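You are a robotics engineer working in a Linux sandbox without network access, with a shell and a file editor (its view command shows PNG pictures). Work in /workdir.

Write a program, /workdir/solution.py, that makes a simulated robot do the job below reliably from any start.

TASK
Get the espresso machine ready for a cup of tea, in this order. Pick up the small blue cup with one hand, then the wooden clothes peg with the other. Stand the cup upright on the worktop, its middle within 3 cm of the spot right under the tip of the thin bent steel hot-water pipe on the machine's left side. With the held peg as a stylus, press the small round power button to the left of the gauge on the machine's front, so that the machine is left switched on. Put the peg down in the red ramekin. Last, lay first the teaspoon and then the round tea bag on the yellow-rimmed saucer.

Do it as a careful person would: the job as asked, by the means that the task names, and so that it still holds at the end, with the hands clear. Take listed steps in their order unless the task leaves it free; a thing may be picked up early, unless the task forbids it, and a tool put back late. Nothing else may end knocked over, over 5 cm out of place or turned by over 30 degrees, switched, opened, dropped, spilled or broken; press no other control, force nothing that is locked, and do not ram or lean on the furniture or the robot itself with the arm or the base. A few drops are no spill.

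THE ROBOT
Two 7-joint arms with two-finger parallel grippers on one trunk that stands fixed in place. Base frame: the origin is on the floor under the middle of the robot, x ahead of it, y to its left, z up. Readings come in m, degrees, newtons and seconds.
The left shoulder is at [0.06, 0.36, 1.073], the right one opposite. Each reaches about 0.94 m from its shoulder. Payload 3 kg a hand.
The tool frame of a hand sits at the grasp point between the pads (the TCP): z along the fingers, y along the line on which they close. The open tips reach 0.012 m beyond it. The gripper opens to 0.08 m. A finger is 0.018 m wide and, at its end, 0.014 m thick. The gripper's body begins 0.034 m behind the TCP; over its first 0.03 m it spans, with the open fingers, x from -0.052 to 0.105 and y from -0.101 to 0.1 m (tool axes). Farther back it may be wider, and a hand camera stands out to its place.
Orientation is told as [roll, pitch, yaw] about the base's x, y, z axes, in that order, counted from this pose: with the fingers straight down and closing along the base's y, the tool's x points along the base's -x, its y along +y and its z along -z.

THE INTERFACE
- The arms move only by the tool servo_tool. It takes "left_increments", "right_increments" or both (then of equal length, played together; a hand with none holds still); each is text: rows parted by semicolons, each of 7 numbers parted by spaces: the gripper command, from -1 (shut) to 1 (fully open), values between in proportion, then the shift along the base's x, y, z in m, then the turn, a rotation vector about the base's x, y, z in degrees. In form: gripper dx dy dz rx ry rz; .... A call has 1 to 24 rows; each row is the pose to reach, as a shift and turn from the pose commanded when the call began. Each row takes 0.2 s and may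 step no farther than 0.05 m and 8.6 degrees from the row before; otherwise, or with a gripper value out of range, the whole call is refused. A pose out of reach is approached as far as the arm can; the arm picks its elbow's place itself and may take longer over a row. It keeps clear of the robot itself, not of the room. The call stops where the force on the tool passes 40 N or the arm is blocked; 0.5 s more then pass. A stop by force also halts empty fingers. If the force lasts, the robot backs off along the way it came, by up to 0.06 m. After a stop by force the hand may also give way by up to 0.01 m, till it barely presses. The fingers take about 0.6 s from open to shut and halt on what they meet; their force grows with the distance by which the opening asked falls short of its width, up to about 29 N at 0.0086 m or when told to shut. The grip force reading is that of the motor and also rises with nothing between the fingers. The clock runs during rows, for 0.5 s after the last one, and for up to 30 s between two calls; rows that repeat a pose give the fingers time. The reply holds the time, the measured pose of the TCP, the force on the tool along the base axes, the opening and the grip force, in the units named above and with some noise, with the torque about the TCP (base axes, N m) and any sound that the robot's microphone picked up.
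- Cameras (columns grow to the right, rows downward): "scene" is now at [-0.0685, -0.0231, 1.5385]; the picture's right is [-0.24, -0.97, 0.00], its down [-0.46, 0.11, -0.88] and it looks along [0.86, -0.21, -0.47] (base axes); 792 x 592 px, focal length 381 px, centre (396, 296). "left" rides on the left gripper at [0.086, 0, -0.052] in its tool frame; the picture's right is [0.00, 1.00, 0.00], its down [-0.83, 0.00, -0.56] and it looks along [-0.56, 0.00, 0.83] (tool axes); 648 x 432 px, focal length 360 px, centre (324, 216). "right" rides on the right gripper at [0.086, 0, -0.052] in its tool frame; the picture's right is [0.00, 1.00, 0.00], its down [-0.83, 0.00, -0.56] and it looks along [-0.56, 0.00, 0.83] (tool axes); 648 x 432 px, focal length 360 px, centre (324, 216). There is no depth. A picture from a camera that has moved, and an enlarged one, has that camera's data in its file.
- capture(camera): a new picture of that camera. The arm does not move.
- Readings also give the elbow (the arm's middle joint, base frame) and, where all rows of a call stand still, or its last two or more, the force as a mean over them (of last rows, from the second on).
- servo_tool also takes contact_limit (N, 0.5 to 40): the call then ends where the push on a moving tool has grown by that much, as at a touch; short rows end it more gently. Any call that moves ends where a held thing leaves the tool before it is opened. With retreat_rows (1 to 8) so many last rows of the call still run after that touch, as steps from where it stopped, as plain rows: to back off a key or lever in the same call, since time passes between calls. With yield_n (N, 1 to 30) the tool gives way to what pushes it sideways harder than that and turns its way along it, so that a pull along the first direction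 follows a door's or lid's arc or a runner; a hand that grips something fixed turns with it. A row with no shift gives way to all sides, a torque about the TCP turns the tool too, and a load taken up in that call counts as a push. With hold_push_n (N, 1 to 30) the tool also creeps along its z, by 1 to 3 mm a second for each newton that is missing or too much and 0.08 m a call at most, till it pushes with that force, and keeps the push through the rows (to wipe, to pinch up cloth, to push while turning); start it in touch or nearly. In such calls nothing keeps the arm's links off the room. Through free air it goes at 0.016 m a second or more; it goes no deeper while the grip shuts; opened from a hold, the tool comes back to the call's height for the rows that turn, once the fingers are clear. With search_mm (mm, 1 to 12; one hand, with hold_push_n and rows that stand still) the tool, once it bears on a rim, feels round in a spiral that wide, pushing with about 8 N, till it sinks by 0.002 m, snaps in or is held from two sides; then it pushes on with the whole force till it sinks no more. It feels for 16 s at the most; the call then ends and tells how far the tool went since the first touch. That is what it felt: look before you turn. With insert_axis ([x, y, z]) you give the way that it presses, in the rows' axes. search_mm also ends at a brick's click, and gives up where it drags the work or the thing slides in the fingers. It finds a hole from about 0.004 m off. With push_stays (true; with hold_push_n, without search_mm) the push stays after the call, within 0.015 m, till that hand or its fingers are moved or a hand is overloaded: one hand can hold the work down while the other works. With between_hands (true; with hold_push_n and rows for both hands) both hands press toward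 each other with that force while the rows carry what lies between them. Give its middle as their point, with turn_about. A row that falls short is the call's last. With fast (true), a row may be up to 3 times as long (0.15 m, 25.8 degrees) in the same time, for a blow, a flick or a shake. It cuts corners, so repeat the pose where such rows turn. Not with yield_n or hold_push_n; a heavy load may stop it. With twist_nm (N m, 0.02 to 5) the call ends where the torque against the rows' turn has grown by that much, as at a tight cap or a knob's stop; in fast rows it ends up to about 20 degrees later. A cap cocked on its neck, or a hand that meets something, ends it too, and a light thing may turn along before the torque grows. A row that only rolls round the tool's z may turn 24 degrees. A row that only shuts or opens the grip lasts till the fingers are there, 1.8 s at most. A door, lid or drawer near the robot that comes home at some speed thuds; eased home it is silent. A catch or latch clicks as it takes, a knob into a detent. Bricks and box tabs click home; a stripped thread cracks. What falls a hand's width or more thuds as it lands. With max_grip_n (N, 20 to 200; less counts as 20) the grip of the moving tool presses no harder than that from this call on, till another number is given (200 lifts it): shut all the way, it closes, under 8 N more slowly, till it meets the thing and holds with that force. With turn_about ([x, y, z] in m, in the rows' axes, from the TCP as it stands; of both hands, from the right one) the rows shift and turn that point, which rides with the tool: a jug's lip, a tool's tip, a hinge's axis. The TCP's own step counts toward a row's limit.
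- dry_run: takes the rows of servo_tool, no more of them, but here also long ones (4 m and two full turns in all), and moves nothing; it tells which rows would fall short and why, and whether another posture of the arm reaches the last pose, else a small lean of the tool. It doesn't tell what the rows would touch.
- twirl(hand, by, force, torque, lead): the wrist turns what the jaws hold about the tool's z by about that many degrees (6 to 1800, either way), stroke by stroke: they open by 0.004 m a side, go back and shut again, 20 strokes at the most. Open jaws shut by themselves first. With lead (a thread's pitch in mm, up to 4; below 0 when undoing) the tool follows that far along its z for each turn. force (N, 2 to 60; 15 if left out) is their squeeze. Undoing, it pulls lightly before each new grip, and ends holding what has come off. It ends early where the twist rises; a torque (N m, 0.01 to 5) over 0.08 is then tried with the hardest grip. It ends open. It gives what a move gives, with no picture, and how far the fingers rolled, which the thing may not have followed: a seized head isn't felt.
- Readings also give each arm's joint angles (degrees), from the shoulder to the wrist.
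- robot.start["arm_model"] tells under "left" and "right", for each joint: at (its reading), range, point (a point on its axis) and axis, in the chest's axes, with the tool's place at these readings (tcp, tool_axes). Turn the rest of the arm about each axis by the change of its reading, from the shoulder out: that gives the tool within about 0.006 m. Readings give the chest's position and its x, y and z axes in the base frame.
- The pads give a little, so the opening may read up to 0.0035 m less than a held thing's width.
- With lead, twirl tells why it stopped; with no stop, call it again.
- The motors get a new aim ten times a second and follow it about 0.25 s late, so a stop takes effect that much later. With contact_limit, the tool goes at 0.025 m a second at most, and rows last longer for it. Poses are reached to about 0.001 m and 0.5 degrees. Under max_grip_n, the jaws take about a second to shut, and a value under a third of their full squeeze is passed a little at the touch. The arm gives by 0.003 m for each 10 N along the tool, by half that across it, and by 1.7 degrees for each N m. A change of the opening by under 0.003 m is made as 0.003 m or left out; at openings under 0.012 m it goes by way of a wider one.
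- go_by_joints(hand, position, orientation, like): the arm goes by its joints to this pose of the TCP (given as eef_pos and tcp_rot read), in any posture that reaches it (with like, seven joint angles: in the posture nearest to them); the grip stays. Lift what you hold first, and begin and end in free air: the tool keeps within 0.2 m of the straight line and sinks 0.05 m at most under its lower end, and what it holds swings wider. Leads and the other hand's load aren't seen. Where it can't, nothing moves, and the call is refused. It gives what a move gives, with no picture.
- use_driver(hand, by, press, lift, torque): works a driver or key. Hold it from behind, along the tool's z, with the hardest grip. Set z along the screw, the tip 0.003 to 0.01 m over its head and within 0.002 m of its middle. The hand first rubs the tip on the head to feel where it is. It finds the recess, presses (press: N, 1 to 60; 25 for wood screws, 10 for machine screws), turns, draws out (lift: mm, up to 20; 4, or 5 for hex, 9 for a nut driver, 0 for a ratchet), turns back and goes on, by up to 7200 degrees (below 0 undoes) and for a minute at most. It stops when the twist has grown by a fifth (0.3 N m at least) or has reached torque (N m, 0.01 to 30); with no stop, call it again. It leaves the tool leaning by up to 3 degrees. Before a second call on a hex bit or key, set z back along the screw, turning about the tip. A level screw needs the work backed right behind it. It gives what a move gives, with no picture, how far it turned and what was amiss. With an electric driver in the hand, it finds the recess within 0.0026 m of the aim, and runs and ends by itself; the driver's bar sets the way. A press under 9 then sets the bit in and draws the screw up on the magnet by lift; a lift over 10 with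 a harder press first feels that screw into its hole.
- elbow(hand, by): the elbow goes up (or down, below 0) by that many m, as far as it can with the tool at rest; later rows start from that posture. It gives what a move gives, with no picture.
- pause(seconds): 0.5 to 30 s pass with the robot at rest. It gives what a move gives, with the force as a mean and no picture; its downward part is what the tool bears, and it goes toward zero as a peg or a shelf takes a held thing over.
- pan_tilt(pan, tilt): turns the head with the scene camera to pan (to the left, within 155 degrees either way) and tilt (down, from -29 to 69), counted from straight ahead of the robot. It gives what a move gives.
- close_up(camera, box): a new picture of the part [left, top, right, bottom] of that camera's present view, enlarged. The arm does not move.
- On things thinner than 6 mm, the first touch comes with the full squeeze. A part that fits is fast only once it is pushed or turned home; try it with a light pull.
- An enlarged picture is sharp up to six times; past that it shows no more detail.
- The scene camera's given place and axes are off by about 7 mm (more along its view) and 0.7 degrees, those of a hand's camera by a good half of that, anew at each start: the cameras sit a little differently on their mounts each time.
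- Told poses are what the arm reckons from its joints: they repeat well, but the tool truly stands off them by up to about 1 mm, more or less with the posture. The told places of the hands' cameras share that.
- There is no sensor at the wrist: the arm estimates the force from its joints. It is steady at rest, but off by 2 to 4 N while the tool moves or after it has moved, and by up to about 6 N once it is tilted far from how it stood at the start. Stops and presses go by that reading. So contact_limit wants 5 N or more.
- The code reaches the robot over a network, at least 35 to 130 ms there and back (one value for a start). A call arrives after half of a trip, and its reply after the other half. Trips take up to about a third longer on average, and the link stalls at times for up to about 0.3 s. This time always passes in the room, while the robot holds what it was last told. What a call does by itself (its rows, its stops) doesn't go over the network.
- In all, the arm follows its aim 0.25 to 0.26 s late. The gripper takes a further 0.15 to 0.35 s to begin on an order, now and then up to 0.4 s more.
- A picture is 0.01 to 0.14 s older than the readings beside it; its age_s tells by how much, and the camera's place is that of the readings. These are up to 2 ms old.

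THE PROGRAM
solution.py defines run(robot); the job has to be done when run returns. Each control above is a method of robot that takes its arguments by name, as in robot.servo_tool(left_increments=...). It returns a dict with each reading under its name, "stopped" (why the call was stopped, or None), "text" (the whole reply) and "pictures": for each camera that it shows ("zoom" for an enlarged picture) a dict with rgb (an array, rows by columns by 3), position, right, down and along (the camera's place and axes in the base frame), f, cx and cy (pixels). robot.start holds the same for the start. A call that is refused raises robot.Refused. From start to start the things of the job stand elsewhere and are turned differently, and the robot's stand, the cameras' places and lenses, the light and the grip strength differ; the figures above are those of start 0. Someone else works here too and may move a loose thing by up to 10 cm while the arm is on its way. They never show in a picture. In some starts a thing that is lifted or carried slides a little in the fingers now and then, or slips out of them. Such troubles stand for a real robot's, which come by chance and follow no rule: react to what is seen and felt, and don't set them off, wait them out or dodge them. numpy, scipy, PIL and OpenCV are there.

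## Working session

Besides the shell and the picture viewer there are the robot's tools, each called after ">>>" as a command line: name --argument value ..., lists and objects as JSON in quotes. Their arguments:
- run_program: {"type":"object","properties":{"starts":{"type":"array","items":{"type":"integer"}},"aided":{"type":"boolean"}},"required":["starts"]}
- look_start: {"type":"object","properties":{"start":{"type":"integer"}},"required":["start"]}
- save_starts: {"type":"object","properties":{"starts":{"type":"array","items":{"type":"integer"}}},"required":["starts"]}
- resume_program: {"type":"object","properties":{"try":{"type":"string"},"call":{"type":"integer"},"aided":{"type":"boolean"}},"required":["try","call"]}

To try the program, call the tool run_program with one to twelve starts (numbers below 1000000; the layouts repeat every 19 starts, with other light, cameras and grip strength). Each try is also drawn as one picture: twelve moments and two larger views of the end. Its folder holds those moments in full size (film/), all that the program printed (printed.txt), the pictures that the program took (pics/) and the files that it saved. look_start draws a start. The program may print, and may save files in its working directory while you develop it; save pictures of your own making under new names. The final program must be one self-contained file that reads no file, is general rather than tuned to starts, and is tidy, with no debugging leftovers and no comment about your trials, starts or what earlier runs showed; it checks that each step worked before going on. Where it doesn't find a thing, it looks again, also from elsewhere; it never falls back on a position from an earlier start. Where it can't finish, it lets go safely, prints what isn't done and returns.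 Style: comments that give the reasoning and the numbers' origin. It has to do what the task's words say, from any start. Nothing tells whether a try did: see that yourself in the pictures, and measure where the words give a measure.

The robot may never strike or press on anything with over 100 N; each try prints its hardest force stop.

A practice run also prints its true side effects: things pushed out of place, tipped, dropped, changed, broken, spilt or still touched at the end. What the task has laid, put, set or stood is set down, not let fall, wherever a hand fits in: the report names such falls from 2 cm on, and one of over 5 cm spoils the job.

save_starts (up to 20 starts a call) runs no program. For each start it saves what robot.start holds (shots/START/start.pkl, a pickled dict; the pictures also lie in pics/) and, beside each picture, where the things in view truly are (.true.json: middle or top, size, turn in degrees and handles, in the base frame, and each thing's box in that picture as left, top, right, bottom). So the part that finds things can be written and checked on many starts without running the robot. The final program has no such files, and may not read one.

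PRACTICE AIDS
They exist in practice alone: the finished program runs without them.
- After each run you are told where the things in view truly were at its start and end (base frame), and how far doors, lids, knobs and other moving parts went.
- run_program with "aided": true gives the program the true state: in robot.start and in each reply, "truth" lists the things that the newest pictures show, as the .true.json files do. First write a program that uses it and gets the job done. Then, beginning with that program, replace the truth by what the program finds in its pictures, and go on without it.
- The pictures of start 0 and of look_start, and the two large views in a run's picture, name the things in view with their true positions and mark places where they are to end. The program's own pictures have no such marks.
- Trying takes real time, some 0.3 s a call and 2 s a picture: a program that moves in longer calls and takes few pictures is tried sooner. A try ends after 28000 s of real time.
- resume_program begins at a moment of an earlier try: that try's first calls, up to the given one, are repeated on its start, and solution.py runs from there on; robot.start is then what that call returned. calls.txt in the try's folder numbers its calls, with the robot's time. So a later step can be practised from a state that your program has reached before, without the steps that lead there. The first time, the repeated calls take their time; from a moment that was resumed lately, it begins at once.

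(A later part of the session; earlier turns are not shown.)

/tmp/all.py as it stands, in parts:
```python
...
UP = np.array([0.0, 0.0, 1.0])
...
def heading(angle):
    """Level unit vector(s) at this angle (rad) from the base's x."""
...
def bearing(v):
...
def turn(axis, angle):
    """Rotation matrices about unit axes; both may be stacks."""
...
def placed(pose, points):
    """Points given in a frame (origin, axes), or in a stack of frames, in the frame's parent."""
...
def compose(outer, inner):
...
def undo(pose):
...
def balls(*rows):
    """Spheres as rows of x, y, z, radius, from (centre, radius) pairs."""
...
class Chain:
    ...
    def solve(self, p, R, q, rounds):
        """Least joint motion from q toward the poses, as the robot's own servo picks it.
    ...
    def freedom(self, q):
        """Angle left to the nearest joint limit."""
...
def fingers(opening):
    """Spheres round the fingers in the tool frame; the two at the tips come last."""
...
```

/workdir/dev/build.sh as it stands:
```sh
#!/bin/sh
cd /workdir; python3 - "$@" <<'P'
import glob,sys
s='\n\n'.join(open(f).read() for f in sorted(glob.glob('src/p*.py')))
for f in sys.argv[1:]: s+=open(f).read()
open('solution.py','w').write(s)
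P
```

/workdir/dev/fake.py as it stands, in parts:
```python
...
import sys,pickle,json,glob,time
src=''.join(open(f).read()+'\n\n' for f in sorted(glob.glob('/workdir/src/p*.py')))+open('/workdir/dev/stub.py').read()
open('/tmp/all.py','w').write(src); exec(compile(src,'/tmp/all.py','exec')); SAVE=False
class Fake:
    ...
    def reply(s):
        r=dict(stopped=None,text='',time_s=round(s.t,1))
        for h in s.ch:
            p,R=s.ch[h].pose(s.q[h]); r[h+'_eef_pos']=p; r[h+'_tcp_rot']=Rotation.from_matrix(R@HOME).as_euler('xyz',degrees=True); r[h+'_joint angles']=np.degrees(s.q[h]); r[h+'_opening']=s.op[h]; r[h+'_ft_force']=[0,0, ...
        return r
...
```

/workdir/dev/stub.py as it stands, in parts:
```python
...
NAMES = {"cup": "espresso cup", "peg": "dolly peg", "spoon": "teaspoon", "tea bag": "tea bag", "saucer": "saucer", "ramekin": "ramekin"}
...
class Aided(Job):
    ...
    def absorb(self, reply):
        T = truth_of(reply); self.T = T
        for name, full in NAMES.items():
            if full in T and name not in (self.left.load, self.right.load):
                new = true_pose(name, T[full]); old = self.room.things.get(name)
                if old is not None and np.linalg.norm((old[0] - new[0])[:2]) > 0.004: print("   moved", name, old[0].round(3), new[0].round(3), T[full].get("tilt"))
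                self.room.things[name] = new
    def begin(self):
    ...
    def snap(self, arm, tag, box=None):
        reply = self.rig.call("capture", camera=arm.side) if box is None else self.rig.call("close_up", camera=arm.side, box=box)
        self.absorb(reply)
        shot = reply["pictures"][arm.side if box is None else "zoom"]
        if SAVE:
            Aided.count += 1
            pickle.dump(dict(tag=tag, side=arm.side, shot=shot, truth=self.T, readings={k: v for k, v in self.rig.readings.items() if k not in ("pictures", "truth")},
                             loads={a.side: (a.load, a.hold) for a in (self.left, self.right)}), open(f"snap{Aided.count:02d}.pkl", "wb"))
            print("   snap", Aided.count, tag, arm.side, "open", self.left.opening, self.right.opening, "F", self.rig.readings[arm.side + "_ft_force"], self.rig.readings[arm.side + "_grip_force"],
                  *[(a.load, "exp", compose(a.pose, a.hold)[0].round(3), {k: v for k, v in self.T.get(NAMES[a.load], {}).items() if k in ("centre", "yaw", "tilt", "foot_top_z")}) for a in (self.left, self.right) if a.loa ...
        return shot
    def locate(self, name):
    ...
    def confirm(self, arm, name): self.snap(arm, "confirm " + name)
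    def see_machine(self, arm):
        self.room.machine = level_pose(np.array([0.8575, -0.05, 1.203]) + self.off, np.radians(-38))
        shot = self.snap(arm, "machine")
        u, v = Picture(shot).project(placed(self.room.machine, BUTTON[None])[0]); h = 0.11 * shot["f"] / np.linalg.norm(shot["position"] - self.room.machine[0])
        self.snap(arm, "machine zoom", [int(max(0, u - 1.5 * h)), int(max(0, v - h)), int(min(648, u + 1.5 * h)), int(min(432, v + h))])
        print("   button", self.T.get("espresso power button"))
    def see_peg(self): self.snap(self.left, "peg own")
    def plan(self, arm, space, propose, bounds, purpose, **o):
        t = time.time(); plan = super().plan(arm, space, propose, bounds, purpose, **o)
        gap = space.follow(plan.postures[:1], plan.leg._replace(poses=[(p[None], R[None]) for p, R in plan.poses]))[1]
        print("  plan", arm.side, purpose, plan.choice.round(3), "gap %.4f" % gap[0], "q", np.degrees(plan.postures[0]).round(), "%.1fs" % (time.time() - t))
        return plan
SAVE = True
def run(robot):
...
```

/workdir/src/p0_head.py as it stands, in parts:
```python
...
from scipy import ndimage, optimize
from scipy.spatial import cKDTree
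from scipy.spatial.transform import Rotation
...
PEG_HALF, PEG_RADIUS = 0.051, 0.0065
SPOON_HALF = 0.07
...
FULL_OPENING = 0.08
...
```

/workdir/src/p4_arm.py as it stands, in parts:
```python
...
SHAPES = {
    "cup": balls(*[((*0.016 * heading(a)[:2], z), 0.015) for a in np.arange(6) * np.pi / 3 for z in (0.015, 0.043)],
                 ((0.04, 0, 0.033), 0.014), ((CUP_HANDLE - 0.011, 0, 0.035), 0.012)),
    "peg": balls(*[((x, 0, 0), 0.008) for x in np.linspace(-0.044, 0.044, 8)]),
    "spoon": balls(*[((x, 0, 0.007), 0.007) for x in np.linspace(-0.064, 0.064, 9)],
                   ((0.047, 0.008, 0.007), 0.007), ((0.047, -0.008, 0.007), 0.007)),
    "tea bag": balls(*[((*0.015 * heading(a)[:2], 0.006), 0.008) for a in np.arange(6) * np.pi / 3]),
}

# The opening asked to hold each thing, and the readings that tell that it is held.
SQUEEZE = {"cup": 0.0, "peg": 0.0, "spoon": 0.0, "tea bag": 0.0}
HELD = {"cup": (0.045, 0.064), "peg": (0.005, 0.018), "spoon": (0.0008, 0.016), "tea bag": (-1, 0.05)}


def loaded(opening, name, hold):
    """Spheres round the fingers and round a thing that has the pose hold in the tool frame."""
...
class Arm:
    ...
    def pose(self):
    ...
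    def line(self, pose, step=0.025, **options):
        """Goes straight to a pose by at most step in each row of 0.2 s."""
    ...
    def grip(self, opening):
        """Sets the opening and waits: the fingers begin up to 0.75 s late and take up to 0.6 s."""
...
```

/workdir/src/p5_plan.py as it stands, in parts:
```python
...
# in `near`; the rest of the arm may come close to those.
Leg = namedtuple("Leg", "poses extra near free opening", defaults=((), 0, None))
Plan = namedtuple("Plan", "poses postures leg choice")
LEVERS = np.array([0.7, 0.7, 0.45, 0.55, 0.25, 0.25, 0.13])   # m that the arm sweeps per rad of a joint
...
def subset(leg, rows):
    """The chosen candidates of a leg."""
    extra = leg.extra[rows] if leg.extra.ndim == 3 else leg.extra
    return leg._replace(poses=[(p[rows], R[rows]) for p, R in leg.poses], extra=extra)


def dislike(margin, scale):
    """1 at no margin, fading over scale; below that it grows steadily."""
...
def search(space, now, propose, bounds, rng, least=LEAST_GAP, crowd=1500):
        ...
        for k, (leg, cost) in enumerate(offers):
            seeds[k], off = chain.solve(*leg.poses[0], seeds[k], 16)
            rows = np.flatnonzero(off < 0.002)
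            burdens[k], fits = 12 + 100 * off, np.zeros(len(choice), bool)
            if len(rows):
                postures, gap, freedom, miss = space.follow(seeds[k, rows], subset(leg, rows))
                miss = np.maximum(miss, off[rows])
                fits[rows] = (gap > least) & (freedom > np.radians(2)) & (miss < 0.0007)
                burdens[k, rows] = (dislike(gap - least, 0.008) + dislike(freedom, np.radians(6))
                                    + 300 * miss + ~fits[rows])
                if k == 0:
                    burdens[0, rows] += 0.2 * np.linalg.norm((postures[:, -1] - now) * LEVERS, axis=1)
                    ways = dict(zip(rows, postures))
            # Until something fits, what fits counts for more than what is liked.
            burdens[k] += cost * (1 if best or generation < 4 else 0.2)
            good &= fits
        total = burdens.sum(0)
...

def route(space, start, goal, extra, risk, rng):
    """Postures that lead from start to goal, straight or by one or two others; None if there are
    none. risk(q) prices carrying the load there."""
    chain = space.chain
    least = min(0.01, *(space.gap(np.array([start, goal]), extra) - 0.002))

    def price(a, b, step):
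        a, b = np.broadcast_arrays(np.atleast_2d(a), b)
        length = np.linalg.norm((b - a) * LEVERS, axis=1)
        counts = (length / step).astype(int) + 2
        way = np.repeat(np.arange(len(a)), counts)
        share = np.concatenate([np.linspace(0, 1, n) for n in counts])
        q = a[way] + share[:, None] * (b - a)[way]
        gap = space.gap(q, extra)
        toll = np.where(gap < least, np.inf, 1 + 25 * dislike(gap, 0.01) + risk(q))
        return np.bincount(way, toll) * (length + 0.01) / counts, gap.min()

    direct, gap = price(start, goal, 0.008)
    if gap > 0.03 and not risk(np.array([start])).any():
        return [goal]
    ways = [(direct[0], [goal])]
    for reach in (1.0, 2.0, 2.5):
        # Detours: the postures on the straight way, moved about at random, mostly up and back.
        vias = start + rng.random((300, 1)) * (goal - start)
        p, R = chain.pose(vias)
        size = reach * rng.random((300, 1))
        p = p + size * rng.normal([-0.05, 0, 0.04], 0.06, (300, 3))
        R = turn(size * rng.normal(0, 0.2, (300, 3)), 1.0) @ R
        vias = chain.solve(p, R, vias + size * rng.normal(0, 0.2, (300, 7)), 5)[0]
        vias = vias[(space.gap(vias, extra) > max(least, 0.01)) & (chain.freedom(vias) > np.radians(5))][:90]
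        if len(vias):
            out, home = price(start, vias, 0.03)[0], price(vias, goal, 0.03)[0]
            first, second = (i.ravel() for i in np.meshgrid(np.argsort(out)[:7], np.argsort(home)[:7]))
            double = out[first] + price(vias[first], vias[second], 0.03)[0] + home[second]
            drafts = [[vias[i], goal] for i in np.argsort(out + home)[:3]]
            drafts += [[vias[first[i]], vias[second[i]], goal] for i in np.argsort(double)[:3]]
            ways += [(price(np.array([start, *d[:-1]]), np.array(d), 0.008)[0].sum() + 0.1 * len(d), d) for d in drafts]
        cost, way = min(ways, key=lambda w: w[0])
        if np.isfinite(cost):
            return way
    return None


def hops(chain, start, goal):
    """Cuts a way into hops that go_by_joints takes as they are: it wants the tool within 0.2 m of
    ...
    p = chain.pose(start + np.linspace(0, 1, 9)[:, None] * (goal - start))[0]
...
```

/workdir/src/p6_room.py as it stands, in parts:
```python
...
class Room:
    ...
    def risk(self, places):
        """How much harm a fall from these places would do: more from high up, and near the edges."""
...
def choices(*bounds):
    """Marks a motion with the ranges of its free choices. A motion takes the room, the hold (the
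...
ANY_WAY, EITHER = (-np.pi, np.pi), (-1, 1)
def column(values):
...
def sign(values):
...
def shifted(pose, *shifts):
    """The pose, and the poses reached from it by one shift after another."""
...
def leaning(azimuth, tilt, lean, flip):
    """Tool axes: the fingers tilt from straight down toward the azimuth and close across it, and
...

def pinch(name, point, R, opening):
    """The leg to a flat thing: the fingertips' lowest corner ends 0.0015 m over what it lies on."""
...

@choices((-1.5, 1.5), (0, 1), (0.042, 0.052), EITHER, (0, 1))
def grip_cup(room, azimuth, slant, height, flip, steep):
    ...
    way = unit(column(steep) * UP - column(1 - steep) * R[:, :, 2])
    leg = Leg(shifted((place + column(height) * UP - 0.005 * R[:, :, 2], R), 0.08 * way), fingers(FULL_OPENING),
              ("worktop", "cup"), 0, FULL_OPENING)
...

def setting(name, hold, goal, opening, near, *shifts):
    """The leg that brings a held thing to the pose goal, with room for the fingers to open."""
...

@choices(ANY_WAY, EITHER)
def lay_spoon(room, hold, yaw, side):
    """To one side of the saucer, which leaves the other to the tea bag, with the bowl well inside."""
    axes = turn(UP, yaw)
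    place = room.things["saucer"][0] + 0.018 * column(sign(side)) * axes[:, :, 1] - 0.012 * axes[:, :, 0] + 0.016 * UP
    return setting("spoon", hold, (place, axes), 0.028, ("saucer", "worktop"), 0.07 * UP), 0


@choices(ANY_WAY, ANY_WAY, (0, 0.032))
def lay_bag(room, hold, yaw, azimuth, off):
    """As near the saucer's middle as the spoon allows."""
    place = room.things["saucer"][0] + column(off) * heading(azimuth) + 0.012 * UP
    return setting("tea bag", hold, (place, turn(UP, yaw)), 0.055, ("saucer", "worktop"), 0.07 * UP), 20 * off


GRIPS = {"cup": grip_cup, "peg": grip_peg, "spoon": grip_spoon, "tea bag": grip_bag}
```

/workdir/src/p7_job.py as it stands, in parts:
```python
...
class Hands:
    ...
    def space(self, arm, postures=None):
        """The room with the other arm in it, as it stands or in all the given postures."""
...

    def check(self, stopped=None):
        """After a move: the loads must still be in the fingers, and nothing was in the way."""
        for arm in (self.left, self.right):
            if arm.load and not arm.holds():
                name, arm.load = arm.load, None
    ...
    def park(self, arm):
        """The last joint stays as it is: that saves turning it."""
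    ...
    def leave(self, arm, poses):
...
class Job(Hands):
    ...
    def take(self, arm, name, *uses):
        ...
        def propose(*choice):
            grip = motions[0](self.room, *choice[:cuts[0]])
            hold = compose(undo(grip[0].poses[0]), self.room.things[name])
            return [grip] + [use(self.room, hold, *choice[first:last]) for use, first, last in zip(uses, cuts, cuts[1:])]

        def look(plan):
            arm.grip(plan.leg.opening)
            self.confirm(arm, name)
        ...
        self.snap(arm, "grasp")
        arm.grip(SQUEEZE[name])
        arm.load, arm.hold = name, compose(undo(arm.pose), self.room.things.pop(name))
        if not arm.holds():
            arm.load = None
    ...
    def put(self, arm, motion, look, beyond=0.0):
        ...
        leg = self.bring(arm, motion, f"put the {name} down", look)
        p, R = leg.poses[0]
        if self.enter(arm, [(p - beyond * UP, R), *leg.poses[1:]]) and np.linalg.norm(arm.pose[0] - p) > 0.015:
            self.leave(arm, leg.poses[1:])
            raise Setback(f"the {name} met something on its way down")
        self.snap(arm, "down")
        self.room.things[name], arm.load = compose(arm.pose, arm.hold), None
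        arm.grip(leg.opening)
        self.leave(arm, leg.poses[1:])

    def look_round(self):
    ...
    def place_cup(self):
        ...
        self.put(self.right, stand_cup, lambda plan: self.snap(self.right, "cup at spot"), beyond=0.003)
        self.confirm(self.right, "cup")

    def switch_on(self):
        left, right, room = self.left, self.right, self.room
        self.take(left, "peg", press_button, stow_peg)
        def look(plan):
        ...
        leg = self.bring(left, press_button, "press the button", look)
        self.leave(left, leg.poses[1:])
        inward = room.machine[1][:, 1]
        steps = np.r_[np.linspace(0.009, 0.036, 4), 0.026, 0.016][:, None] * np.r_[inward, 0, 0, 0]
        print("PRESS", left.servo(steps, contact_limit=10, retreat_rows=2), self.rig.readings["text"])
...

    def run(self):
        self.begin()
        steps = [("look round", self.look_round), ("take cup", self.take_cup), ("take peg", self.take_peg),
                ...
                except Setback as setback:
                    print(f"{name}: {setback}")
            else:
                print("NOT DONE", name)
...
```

```bash
cd /workdir; python3 - <<'E'
p='/workdir/src/p5_plan.py'; s=open(p).read()
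s=s.replace("burdens[k, rows] = (dislike(gap - least, 0.008)","burdens[k, rows] = (2 * dislike(gap - least, 0.008)")
old=s[s.index("def route("):s.index("def hops(")]
new='''def route(space, start, goal, extra, risk, rng):
    """The cheapest way from start to goal through a web of random postures, which grows till there
    is one. risk(q) prices carrying the load there. Returns the postures after start, or None."""
    chain = space.chain
    least = min(0.01, *(space.gap(np.array([start, goal]), extra) - 0.002))

    def price(a, b, step):
        length = np.linalg.norm((b - a) * LEVERS, axis=1)
        counts = (length / step).astype(int) + 2
        way = np.repeat(np.arange(len(a)), counts)
        q = a[way] + np.concatenate([np.linspace(0, 1, n) for n in counts])[:, None] * (b - a)[way]
        gap = space.gap(q, extra)
        toll = np.where(gap < least, np.inf, 1 + 25 * dislike(gap, 0.01) + risk(q))
        return np.bincount(way, toll) * (length + 0.01) / counts + 0.15, gap.min()

    nodes = np.array([start, goal])
    direct, gap = price(nodes[:1], nodes[1:], 0.008)
    if gap > 0.03 and not risk(nodes).any():
        return [goal]
    costs = np.full((800, 800), np.inf)
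    costs[0, 1] = direct[0]
    for reach in (1, 1.5, 1, 2.5, 1.5, 2.5, 1, 2.5):
        # New postures lie about the straight way, its ends and the web, mostly higher and farther back.
        new = np.r_[np.linspace(start, goal, 120), nodes[rng.integers(2, size=60)], rng.choice(nodes, 120)]
        p, R = chain.pose(new)
        size = reach * rng.random((300, 1))
        p = p + size * rng.normal([-0.05, 0, 0.04], 0.06, (300, 3))
        R = turn(size * rng.normal(0, 0.2, (300, 3)), 1.0) @ R
        new = rng.permutation(chain.solve(p, R, new + size * rng.normal(0, 0.2, (300, 7)), 5)[0])
        new = new[(space.gap(new, extra) > 0.012) & (chain.freedom(new) > np.radians(5))][:70]
        if len(new) > 5:
            nodes = np.r_[nodes, new]
            near = cKDTree(nodes * LEVERS).query(new * LEVERS, 6)[1]
            links = {tuple(sorted((i, j))) for i, *others in near for j in (0, 1, *others)}
            i, j = np.array(sorted(links)).T
            costs[i, j] = price(nodes[i], nodes[j], 0.03)[0]
        while True:
            # The links were tried coarsely; those of the best way are tried again finely.
            length, before = dijkstra(costs[:len(nodes), :len(nodes)], False, 0, True)
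            if np.isinf(length[1]):
                break
            way = [1]
            while way[0]:
                way.insert(0, before[way[0]])
            i, j = np.sort([way[:-1], way[1:]], 0)
            costs[i, j] = price(nodes[i], nodes[j], 0.008)[0]
            if np.isfinite(costs[i, j]).all():
                return list(nodes[way[1:]])
    return None


'''
s=s.replace(old,new); open(p,'w').write(s)
p='/workdir/src/p0_head.py'; s=open(p).read()
s=s.replace("from scipy.spatial import cKDTree","from scipy.sparse.csgraph import dijkstra\nfrom scipy.spatial import cKDTree"); open(p,'w').write(s)

p='/workdir/src/p6_room.py'; s=open(p).read()
old=s[s.index("def pinch("):s.index("@choices((-1.5, 1.5), (0, 1), (0.042")]
new='''def pinch(room, name, along, skew, R, opening):
    """The leg to a flat thing, and the hold that it gives. The fingers take it so far along its x,
    their lowest corner 0.0015 m over what it lies on. Where they close askew, it turns to fit them."""
    place, axes = room.things[name]
    point = place + column(along) * axes[:, 0]
    p = point - 0.007 * R[:, :, 2]
    p[:, 2] = place[2] - UNDERSIDE[name] + 0.0015 + np.abs(R[:, 2]) @ [0.009, opening / 2 + 0.014, 0.012]
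    turned = turn(UP, skew) @ axes
    hold = compose(undo((p, R)), (point - column(along) * turned[:, :, 0], turned))
    poses = shifted((p, R), 0.025 * UP, -0.055 * R[:, :, 2])
    return Leg(poses, loaded(opening, name, hold), ("worktop", name), len(SHAPES[name]) + 2, opening, hold)


'''
s=s.replace(old,new)
old=s[s.index("    leg = Leg(shifted((place + column(height)"):s.index("def setting(")]
new='''    pose = place + column(height) * UP - 0.005 * R[:, :, 2], R
    leg = Leg(shifted(pose, 0.08 * way), fingers(FULL_OPENING), ("worktop", "cup"), 0, FULL_OPENING,
              compose(undo(pose), (place, axes)))
    return leg, 20 * (height - 0.042) + 2 * np.maximum(np.abs(R[:, :, 1] @ axes[:, 0]) - 0.65, 0)


@choices(EITHER, (0.014, 0.032), (-0.2, 0.7), (-0.08, 0.08), (-0.45, 0.45), EITHER)
def grip_peg(room, end, offset, tilt, lean, skew, flip):
    """Near one end, so that the other stands out as the stylus; the round head is the better one.
    The less the fingers tilt, the longer is the line along which they hold."""
    azimuth = bearing(room.things["peg"][1][:, 0]) + np.pi * (end < 0) + skew
    leg = pinch(room, "peg", -offset * sign(end), skew, leaning(azimuth, tilt, lean, flip), 0.034)
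    return leg, 0.2 * (end < 0) + tilt ** 2 + 6 * np.abs(lean) + 1.2 * np.abs(skew)


@choices((-0.002, 0.008), (-0.7, 0.7), (-0.24, 0.24), (-0.3, 0.3), EITHER)
def grip_spoon(room, along, tilt, lean, skew, flip):
    """Near the neck, where the spoon balances and its handle arches 0.01 m over the worktop."""
    R = leaning(bearing(room.things["spoon"][1][:, 0]) + skew, tilt, lean, flip)
    return pinch(room, "spoon", along, skew, R, 0.024), tilt ** 2 + 2 * np.abs(lean) + 2 * np.abs(skew)


@choices(ANY_WAY, (-0.5, 0.5))
def grip_bag(room, azimuth, tilt):
    """Across its middle: it folds between the fingers and springs back later."""
    none = 0 * tilt
    return pinch(room, "tea bag", none, none, leaning(azimuth, tilt, none, none), 0.06), 2 * tilt ** 2


'''
s=s.replace(old,new)
old=s[s.index("@choices(ANY_WAY, EITHER)\ndef lay_spoon"):s.index("GRIPS = ")]
new='''@choices(ANY_WAY, EITHER)
def lay_spoon(room, hold, yaw, side):
    """To one side of the saucer, which leaves the other to the tea bag, with the bowl well inside.
    The handle stands out over the rim, and had better not point at the tea bag."""
    axes = turn(UP, yaw)
    place = room.things["saucer"][0] + 0.018 * column(sign(side)) * axes[:, :, 1] - 0.01 * axes[:, :, 0] + 0.016 * UP
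    bag = room.things.get("tea bag")
    cost = 0 if bag is None else 2 * dislike(np.linalg.norm(place - SPOON_HALF * axes[:, :, 0] - bag[0], axis=1) - 0.03, 0.03)
    return setting("spoon", hold, (place, axes), 0.022, ("saucer", "worktop"), 0.07 * UP), cost


@choices(ANY_WAY, ANY_WAY, (0, 0.03))
def lay_bag(room, hold, yaw, azimuth, off):
    """As near the saucer's middle as the spoon allows; the opened fingers stay off its slope."""
    middle = room.things["saucer"][0]
    leg = setting("tea bag", hold, (middle + column(off) * heading(azimuth) + 0.009 * UP, turn(UP, yaw)), 0.03,
                  ("saucer", "worktop"), 0.07 * UP)
    tips = placed(leg.poses[0], np.array([[0, -0.029, 0.012], [0, 0.029, 0.012]]))
    return leg, 60 * np.linalg.norm((tips - middle)[..., :2], axis=-1).max(1)


'''
s=s.replace(old,new); open(p,'w').write(s)

p='/workdir/src/p5_plan.py'; s=open(p).read()
s=s.replace('"poses extra near free opening", defaults=((), 0, None))','"poses extra near free opening hold", defaults=((), 0, None, None))')
s=s.replace("    return leg._replace(poses=[(p[rows], R[rows]) for p, R in leg.poses], extra=extra)","    hold = leg.hold and (leg.hold[0][rows], leg.hold[1][rows])\n    return leg._replace(poses=[(p[rows], R[rows]) for p, R in leg.poses], extra=extra, hold=hold)")
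open(p,'w').write(s)
p='/workdir/src/p4_arm.py'; s=open(p).read()
s=s.replace('''# The opening asked to hold each thing, and the readings that tell that it is held.
SQUEEZE = {"cup": 0.0, "peg": 0.0, "spoon": 0.0, "tea bag": 0.0}
HELD = {"cup": (0.045, 0.064), "peg": (0.005, 0.018), "spoon": (0.0008, 0.016), "tea bag": (-1, 0.05)}
''','''UNDERSIDE = {"cup": 0.0, "peg": PEG_RADIUS, "spoon": 0.0, "tea bag": 0.0}      # below the origin
# The openings that tell that a thing is between the shut fingers.
HELD = {"cup": (0.045, 0.064), "peg": (0.005, 0.018), "spoon": (0.0015, 0.016), "tea bag": (0.0012, 0.03)}
''')
s=s.replace('''    "tea bag": balls(*[((*0.015 * heading(a)[:2], 0.006), 0.008) for a in np.arange(6) * np.pi / 3]),''','''    "tea bag": balls(*[((*0.011 * heading(a)[:2], 0.008), 0.008) for a in np.arange(6) * np.pi / 3]),''')
open(p,'w').write(s)

p='/workdir/src/p7_job.py'; s=open(p).read()
old=s[s.index("            hold = compose(undo(grip[0].poses[0])"):s.index("        def look(plan):\n            arm.grip")]
s=s.replace(old,'''            return [grip] + [use(self.room, grip[0].hold, *choice[first:last]) for use, first, last in zip(uses, cuts, cuts[1:])]

''')
s=s.replace('''        arm.grip(SQUEEZE[name])
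        arm.load, arm.hold = name, compose(undo(arm.pose), self.room.things.pop(name))
''','''        arm.grip(0.0)
        arm.load, arm.hold = name, leg.hold
        del self.room.things[name]
''')
old=s[s.index("        steps = np.r_[np.linspace(0.009"):s.index("        self.leave(left, leg.poses[1:])\n        self.see_machine(right)\n        self.see_peg()")]
s=s.replace(old,'''        p, R = leg.poses[0]
        rest = np.array(self.rig.readings["left_ft_force"])
        for depth in np.arange(-0.006, 0.0141, 0.002):
            stopped = left.line((p + depth * inward, R), 0.005, contact_limit=15)
            push = (rest - self.rig.readings["left_ft_force"]) @ inward
            print("PRESS", round(depth + 0.004, 3), stopped, round(push, 1), ((left.pose[0] - p) @ inward + 0.004).round(4), self.rig.readings.get("heard"), self.rig.readings["left_moment"])
            if "click" in self.rig.readings["text"] or push > 28:
                break
''')
s=s.replace('''        self.confirm(self.right, "cup")

''','''        self.confirm(self.right, "cup")
        self.park(self.right)

''')
s=s.replace('''                    print(f"{name}: {setback}")
''','''                    print(f"SETBACK {name}: {setback}", self.rig.readings["text"][-200:])
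                    self.recover()
''')
s=s.replace('''    def run(self):
        self.begin()''','''    def recover(self):
        for arm in (self.left, self.right):
            if not arm.load:
                try:
                    self.snap(arm, "recover")
                    self.park(arm)
                except Setback as setback:
                    print(setback)

    def run(self):
        self.begin()''')
open(p,'w').write(s)
p='/workdir/dev/stub.py'; s=open(p).read()
old=s[s.index('            print("   snap"'):s.index("        return shot")]
s=s.replace(old,'''            for a in (self.left, self.right):
                t = self.T.get(NAMES.get(a.load))
                if t and a.load != "tea bag":
                    c = placed(compose(a.pose, a.hold), np.array([{"cup": [0.0195, 0, 0.029], "peg": [0, 0, 0], "spoon": [0, 0, 0.007]}[a.load]], float))[0]
                    d = (np.array(t["centre"]) - c) @ a.pose[1]
                    if np.linalg.norm(d) > 0.0025: print("   SLID", Aided.count, tag, a.load, "tool mm", (1000 * d).round(1), t.get("tilt"), "open", a.opening)
''')
s=s.replace('''        print("   button", self.T.get("espresso power button"))\n''','')
s=s.replace('''print("   moved", name,''','''print("   moved", Aided.count + 1, name,''')
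s=s.replace('''        print("  plan", arm.side''','''        if "view" not in purpose: print("  plan", arm.side''')
s=s.replace('''SAVE = True''','''    def check(self, stopped=None):
        if stopped: print("   stopped:", stopped)
        super().check(stopped)
SAVE = True''')
open(p,'w').write(s)
E
cd dev; (OMP_NUM_THREADS=1 python3 fake.py 2 16 14 > /tmp/a.txt 2>&1 &) ; OMP_NUM_THREADS=1 python3 fake.py 7 4 17 > /tmp/b.txt 2>&1; sleep 10; cat /tmp/a.txt /tmp/b.txt | grep -v -e "^STEP" -e PRESS | cut -c1-170; ./build.sh dev/stub.py
```

```text
===== 2
  plan right take the cup [ 0.462  0.655  0.051  0.675  0.972 -0.3    0.008  0.66 ] gap 0.0131 q [ 47.  30. -23. 108. -65.  -8.  73.] 1.8s
  plan left take the peg [-0.376  0.028  0.052 -0.009 -0.443  0.884  0.02   0.075  1.21  -0.694  0.692 -0.393] gap 0.0169 q [ 36.  35. -25.  93.  13.  56.  95.] 2.5s
  plan right make room [ 0.754 -0.094  0.968 -0.231 -0.026 -0.03 ] gap 0.0374 q [ 37.  26. -22. 110. -34.  -3.  42.] 0.5s
  plan right put the cup down [0.984 0.008 0.607] gap 0.0081 q [ 36.  46.  -2.  78.  58.  21. -70.] 0.8s
  plan left make room [ 0.742  0.087  1.225 -0.725 -0.466 -0.273] gap 0.0342 q [ 40.  41. -51.  49.  60. 101.  56.] 0.5s
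  plan left press the button [ 0.006 -0.     0.482] gap 0.0359 q [ 52.  42. -44.  56.  35.  64.  68.] 0.5s
Traceback (most recent call last):
  File "/workdir/dev/fake.py", line 37, in <module>
    t=time.time(); print('=====',n); f=Fake(int(n)); run(f); print('hops',f.hops,'cpu %.0f'%(time.time()-t))
                                                     ~~~^^^
  File "/tmp/all.py", line 1181, in run
    Aided(robot).run()
    ~~~~~~~~~~~~~~~~^^
  File "/tmp/all.py", line 1100, in run
    step()
    ~~~~^^
  File "/tmp/all.py", line 1049, in switch_on
KeyError: 'left_moment'
===== 7
  plan right take the cup [-0.367  0.636  0.049 -0.91   0.997  0.352  0.003  0.739] gap 0.0132 q [  23.   19.   10.  121. -106.   53.  -43.] 1.4s
  plan left take the peg [-0.819  0.019 -0.007  0.014  0.415  1.     0.065  0.077  1.439 -1.295  0.702  0.024] gap 0.0266 q [ 50.  27. -29. 107.  16.  51. -24.] 2.3s
  plan right make room [ 0.687 -0.153  0.96   0.138  0.021 -0.047] gap 0.0368 q [  27.   13.   -4.  123. -120.   39.  -37.] 0.5s
  plan right put the cup down [0.259 0.004 0.392] gap 0.0144 q [  27.   42.    4.   83. -130.   20.  -45.] 0.7s
  plan left make room [ 0.654  0.118  1.165 -1.744 -0.097  0.336] gap 0.0349 q [  35.   25.  -12.   69.  -13.   96. -113.] 0.7s
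  plan left press the button [-0.008 -0.003  1.182] gap 0.0356 q [38. 31. -4. 80. 58.  4. 33.] 0.5s
Traceback (most recent call last):
  File "/workdir/dev/fake.py", line 37, in <module>
    t=time.time(); print('=====',n); f=Fake(int(n)); run(f); print('hops',f.hops,'cpu %.0f'%(time.time()-t))
                                                     ~~~^^^
  File "/tmp/all.py", line 1181, in run
    Aided(robot).run()
    ~~~~~~~~~~~~~~~~^^
  File "/tmp/all.py", line 1100, in run
    step()
    ~~~~^^
  File "/tmp/all.py", line 1049, in switch_on
KeyError: 'left_moment'
```

```bash
cd /workdir/dev; sed -i "s/r\[h+'_grip_force'\]=0/r[h+'_grip_force']=0; r[h+'_moment']=[0,0,0]/" fake.py; sed -i 's/+ 1.2 \* np.abs(skew)/+ 2.5 * np.abs(skew)/' ../src/p6_room.py; (OMP_NUM_THREADS=1 python3 fake.py 2 16 > /tmp/a.txt 2>&1 &) ; OMP_NUM_THREADS=1 python3 fake.py 14 4 > /tmp/b.txt 2>&1; sleep 6; cat /tmp/a.txt /tmp/b.txt | grep -v -e "^STEP" -e PRESS | cut -c1-150; ./build.sh dev/stub.py
```

```text
===== 2
  plan right take the cup [ 0.462  0.655  0.051  0.675  0.972 -0.3    0.008  0.66 ] gap 0.0131 q [ 47.  30. -23. 108. -65.  -8.  73.] 1.5s
  plan left take the peg [-0.666  0.027  0.048 -0.009 -0.292  0.741 -0.021 -0.082  0.792 -2.566  0.805  0.526] gap 0.0167 q [ 56.  46. -53.  91.  37. 
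  plan right make room [ 0.676 -0.091  0.967  0.032 -0.029 -0.002] gap 0.0385 q [  6.  17.  10. 122. -54.  -8.  42.] 0.4s
  plan right put the cup down [0.984 0.008 0.584] gap 0.0081 q [  9.  50.  32.  83.   6.  11. -40.] 0.7s
  plan left make room [ 0.668  0.18   1.193 -0.227  0.04   0.152] gap 0.0430 q [ 63.  44. -76.  63.  36. 107.  82.] 0.7s
  plan left press the button [0.008 0.01  0.549] gap 0.0359 q [ 63.  47. -65.  61.  55.  64.  61.] 0.4s
  plan left put the peg down [-0.641  0.702 -0.385] gap 0.0085 q [ 57.  11. -29. 120. -22.  84. -10.] 0.6s
  plan right take the spoon [ 0.008 -0.109 -0.003 -0.001  0.274  0.9    0.613] gap 0.0237 q [ -6.  48.  32.  72. -26.  73.   2.] 1.3s
  plan right put the spoon down [0.853 0.888] gap 0.0425 q [ -7.  13.  29. 121. -12.  53. -20.] 1.2s
  plan right take the tea bag [ 1.687 -0.019 -2.3   -0.631  0.03 ] gap 0.0254 q [  9.  17.  22. 120. -10.  46. -59.] 1.9s
  plan right put the tea bag down [ 0.85  -0.596  0.03 ] gap 0.0149 q [  -0.   15.   18.  121.   -7.   45. -124.] 0.6s
hops 34 cpu 19
===== 16
  plan right take the cup [-0.069  0.45   0.052 -0.409  0.588  0.233  0.008  0.623] gap 0.0054 q [  14.   19.    5.  117. -131.   30.  -36.] 1.3s
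  plan left take the peg [ 1.     0.022  0.068  0.001  0.115 -0.696  0.045  0.144 -1.158  2.998  0.687  0.092] gap 0.0199 q [ 31.  28.  -8. 100.   3. 
  plan right put the cup down [0.353 0.008 0.545] gap 0.0134 q [  18.   43.   14.   82. -133.   15.  -52.] 0.6s
  plan left make room [ 0.732  0.094  1.198 -0.703  0.17  -0.581] gap 0.0390 q [ 47.  14. -26.  93.   5.  42. -58.] 0.5s
  plan left press the button [-0.049 -0.001 -1.199] gap 0.0313 q [ 33.  31.  -1.  86.   6.  -6. -96.] 0.4s
  plan left put the peg down [ 2.147  0.663 -0.038] gap 0.0083 q [ 30.  28.   6. 104.  26.  17. -44.] 0.5s
  plan right take the spoon [ 0.006 -0.252  0.24  -0.001  0.986  2.697  0.869] gap 0.0097 q [  14.   30.   -6.  100.  -20.   40. -155.] 1.3s
  plan right put the spoon down [0.902 0.117] gap 0.0392 q [ 15.  16.  -0. 112.   2.  72. -40.] 0.6s
  plan right take the tea bag [ 1.428  0.03  -2.151 -0.742  0.03 ] gap 0.0229 q [ 25.  11.   1. 126.   2.  42. -58.] 1.4s
  plan right put the tea bag down [ 0.98  -0.729  0.03 ] gap 0.0150 q [  19.   13.   -9.  122.    4.   46. -130.] 0.5s
hops 31 cpu 15
===== 14
  plan right take the cup [-0.485  0.632  0.046 -0.115  0.059  0.449  0.002  0.931] gap 0.0132 q [ 17.  30.  23. 107. -99.  65. -50.] 1.4s
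  plan left take the peg [ 0.075  0.031  0.302  0.075  0.022 -0.792 -0.096 -0.007 -0.846  2.18   0.748 -0.855] gap 0.0121 q [ 16.  32.  11.  95. -29. 
  plan right make room [ 0.822 -0.085  0.976  1.618  0.017 -0.036] gap 0.0418 q [-6. 41. 26. 84. 77. 38. 67.] 0.4s
  plan right put the cup down [0.316 0.004 0.801] gap 0.0140 q [  27.   58.    3.   58. -112.   12.  -65.] 0.6s
  plan left make room [ 0.788  0.202  1.197  0.245 -0.113 -0.47 ] gap 0.0339 q [ -3.  20.  28.  85. -44.  60. -79.] 0.5s
  plan left press the button [ 0.008 -0.001 -1.01 ] gap 0.0359 q [  5.  37.  32.  71. -54.  27. -60.] 0.4s
  plan left put the peg down [ 3.106  0.6   -0.968] gap 0.0080 q [  5.  30.  27.  97. -57.  86.  73.] 0.5s
  plan right take the spoon [ 0.003  0.069  0.001  0.001  0.922  2.695 -0.45 ] gap 0.0282 q [ 16.  39.   1.  82.   1.  55. -19.] 1.5s
  plan right put the spoon down [ 2.742 -0.012] gap 0.0421 q [  14.   15.    2.  118.    2.   51. -142.] 0.8s
  plan right take the tea bag [ 1.496 -0.098 -0.159 -1.793  0.03 ] gap 0.0376 q [ 22.  23.   7. 107.  -9.  53. -51.] 1.6s
  plan right put the tea bag down [-0.17  -1.826  0.03 ] gap 0.0142 q [ 12.  10.   3. 125.  -7.  48. -56.] 0.6s
hops 44 cpu 19
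===== 4
  plan right take the cup [ 0.481  0.319  0.052 -0.672  1.     0.961  0.007  0.434] gap 0.0071 q [ 20.  28.  -3. 102. 143.  16.  33.] 1.3s
  plan left take the peg [ 0.203  0.02  -0.002 -0.009  0.283  0.232  0.264 -0.148 -1.33   2.94   0.721 -0.039] gap 0.0160 q [ 57.  62. -60.  69.  52. 
SETBACK take peg: the left arm finds no free way 
  plan left take the peg [ 0.359  0.025 -0.088  0.073  0.146  0.214  0.201 -0.057 -1.502  3.142  0.694  0.104] gap 0.0149 q [ 30.  46. -11.  70.   2. 
  plan right put the cup down [0.963 0.007 0.1  ] gap 0.0096 q [24. 55. -2. 64. 87. 29. 79.] 0.6s
  plan left make room [ 0.65   0.085  0.963 -0.062  0.314 -0.602] gap 0.0261 q [-26.  32.  65. 117. -85.  65.  33.] 0.5s
  plan left press the button [ 0.152 -0.08  -1.494] gap 0.0275 q [13. 69. 54. 38.  3. 10. 33.] 0.4s
  plan left put the peg down [ 0.99   0.61  -0.062] gap 0.0080 q [11. 47. 27. 71. 22. 70. 79.] 0.5s
  plan right take the spoon [ 0.006 -0.365  0.001  0.002  1.     2.659 -0.913] gap 0.0242 q [   7.   46.    2.   74.  -18.   42. -139.] 1.2s
  plan right put the spoon down [0.849 0.891] gap 0.0429 q [  7.  30.   6.  93. -15.  76. -30.] 0.6s
  plan right take the tea bag [ 1.202  0.073 -1.834 -0.644  0.029] gap 0.0124 q [ 18.  22.  -1. 111.   5.  45. -56.] 1.3s
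  plan right put the tea bag down [-2.008 -0.806  0.029] gap 0.0134 q [ 27.  26. -23. 105.   9.  48.  47.] 0.6s
hops 34 cpu 20
```

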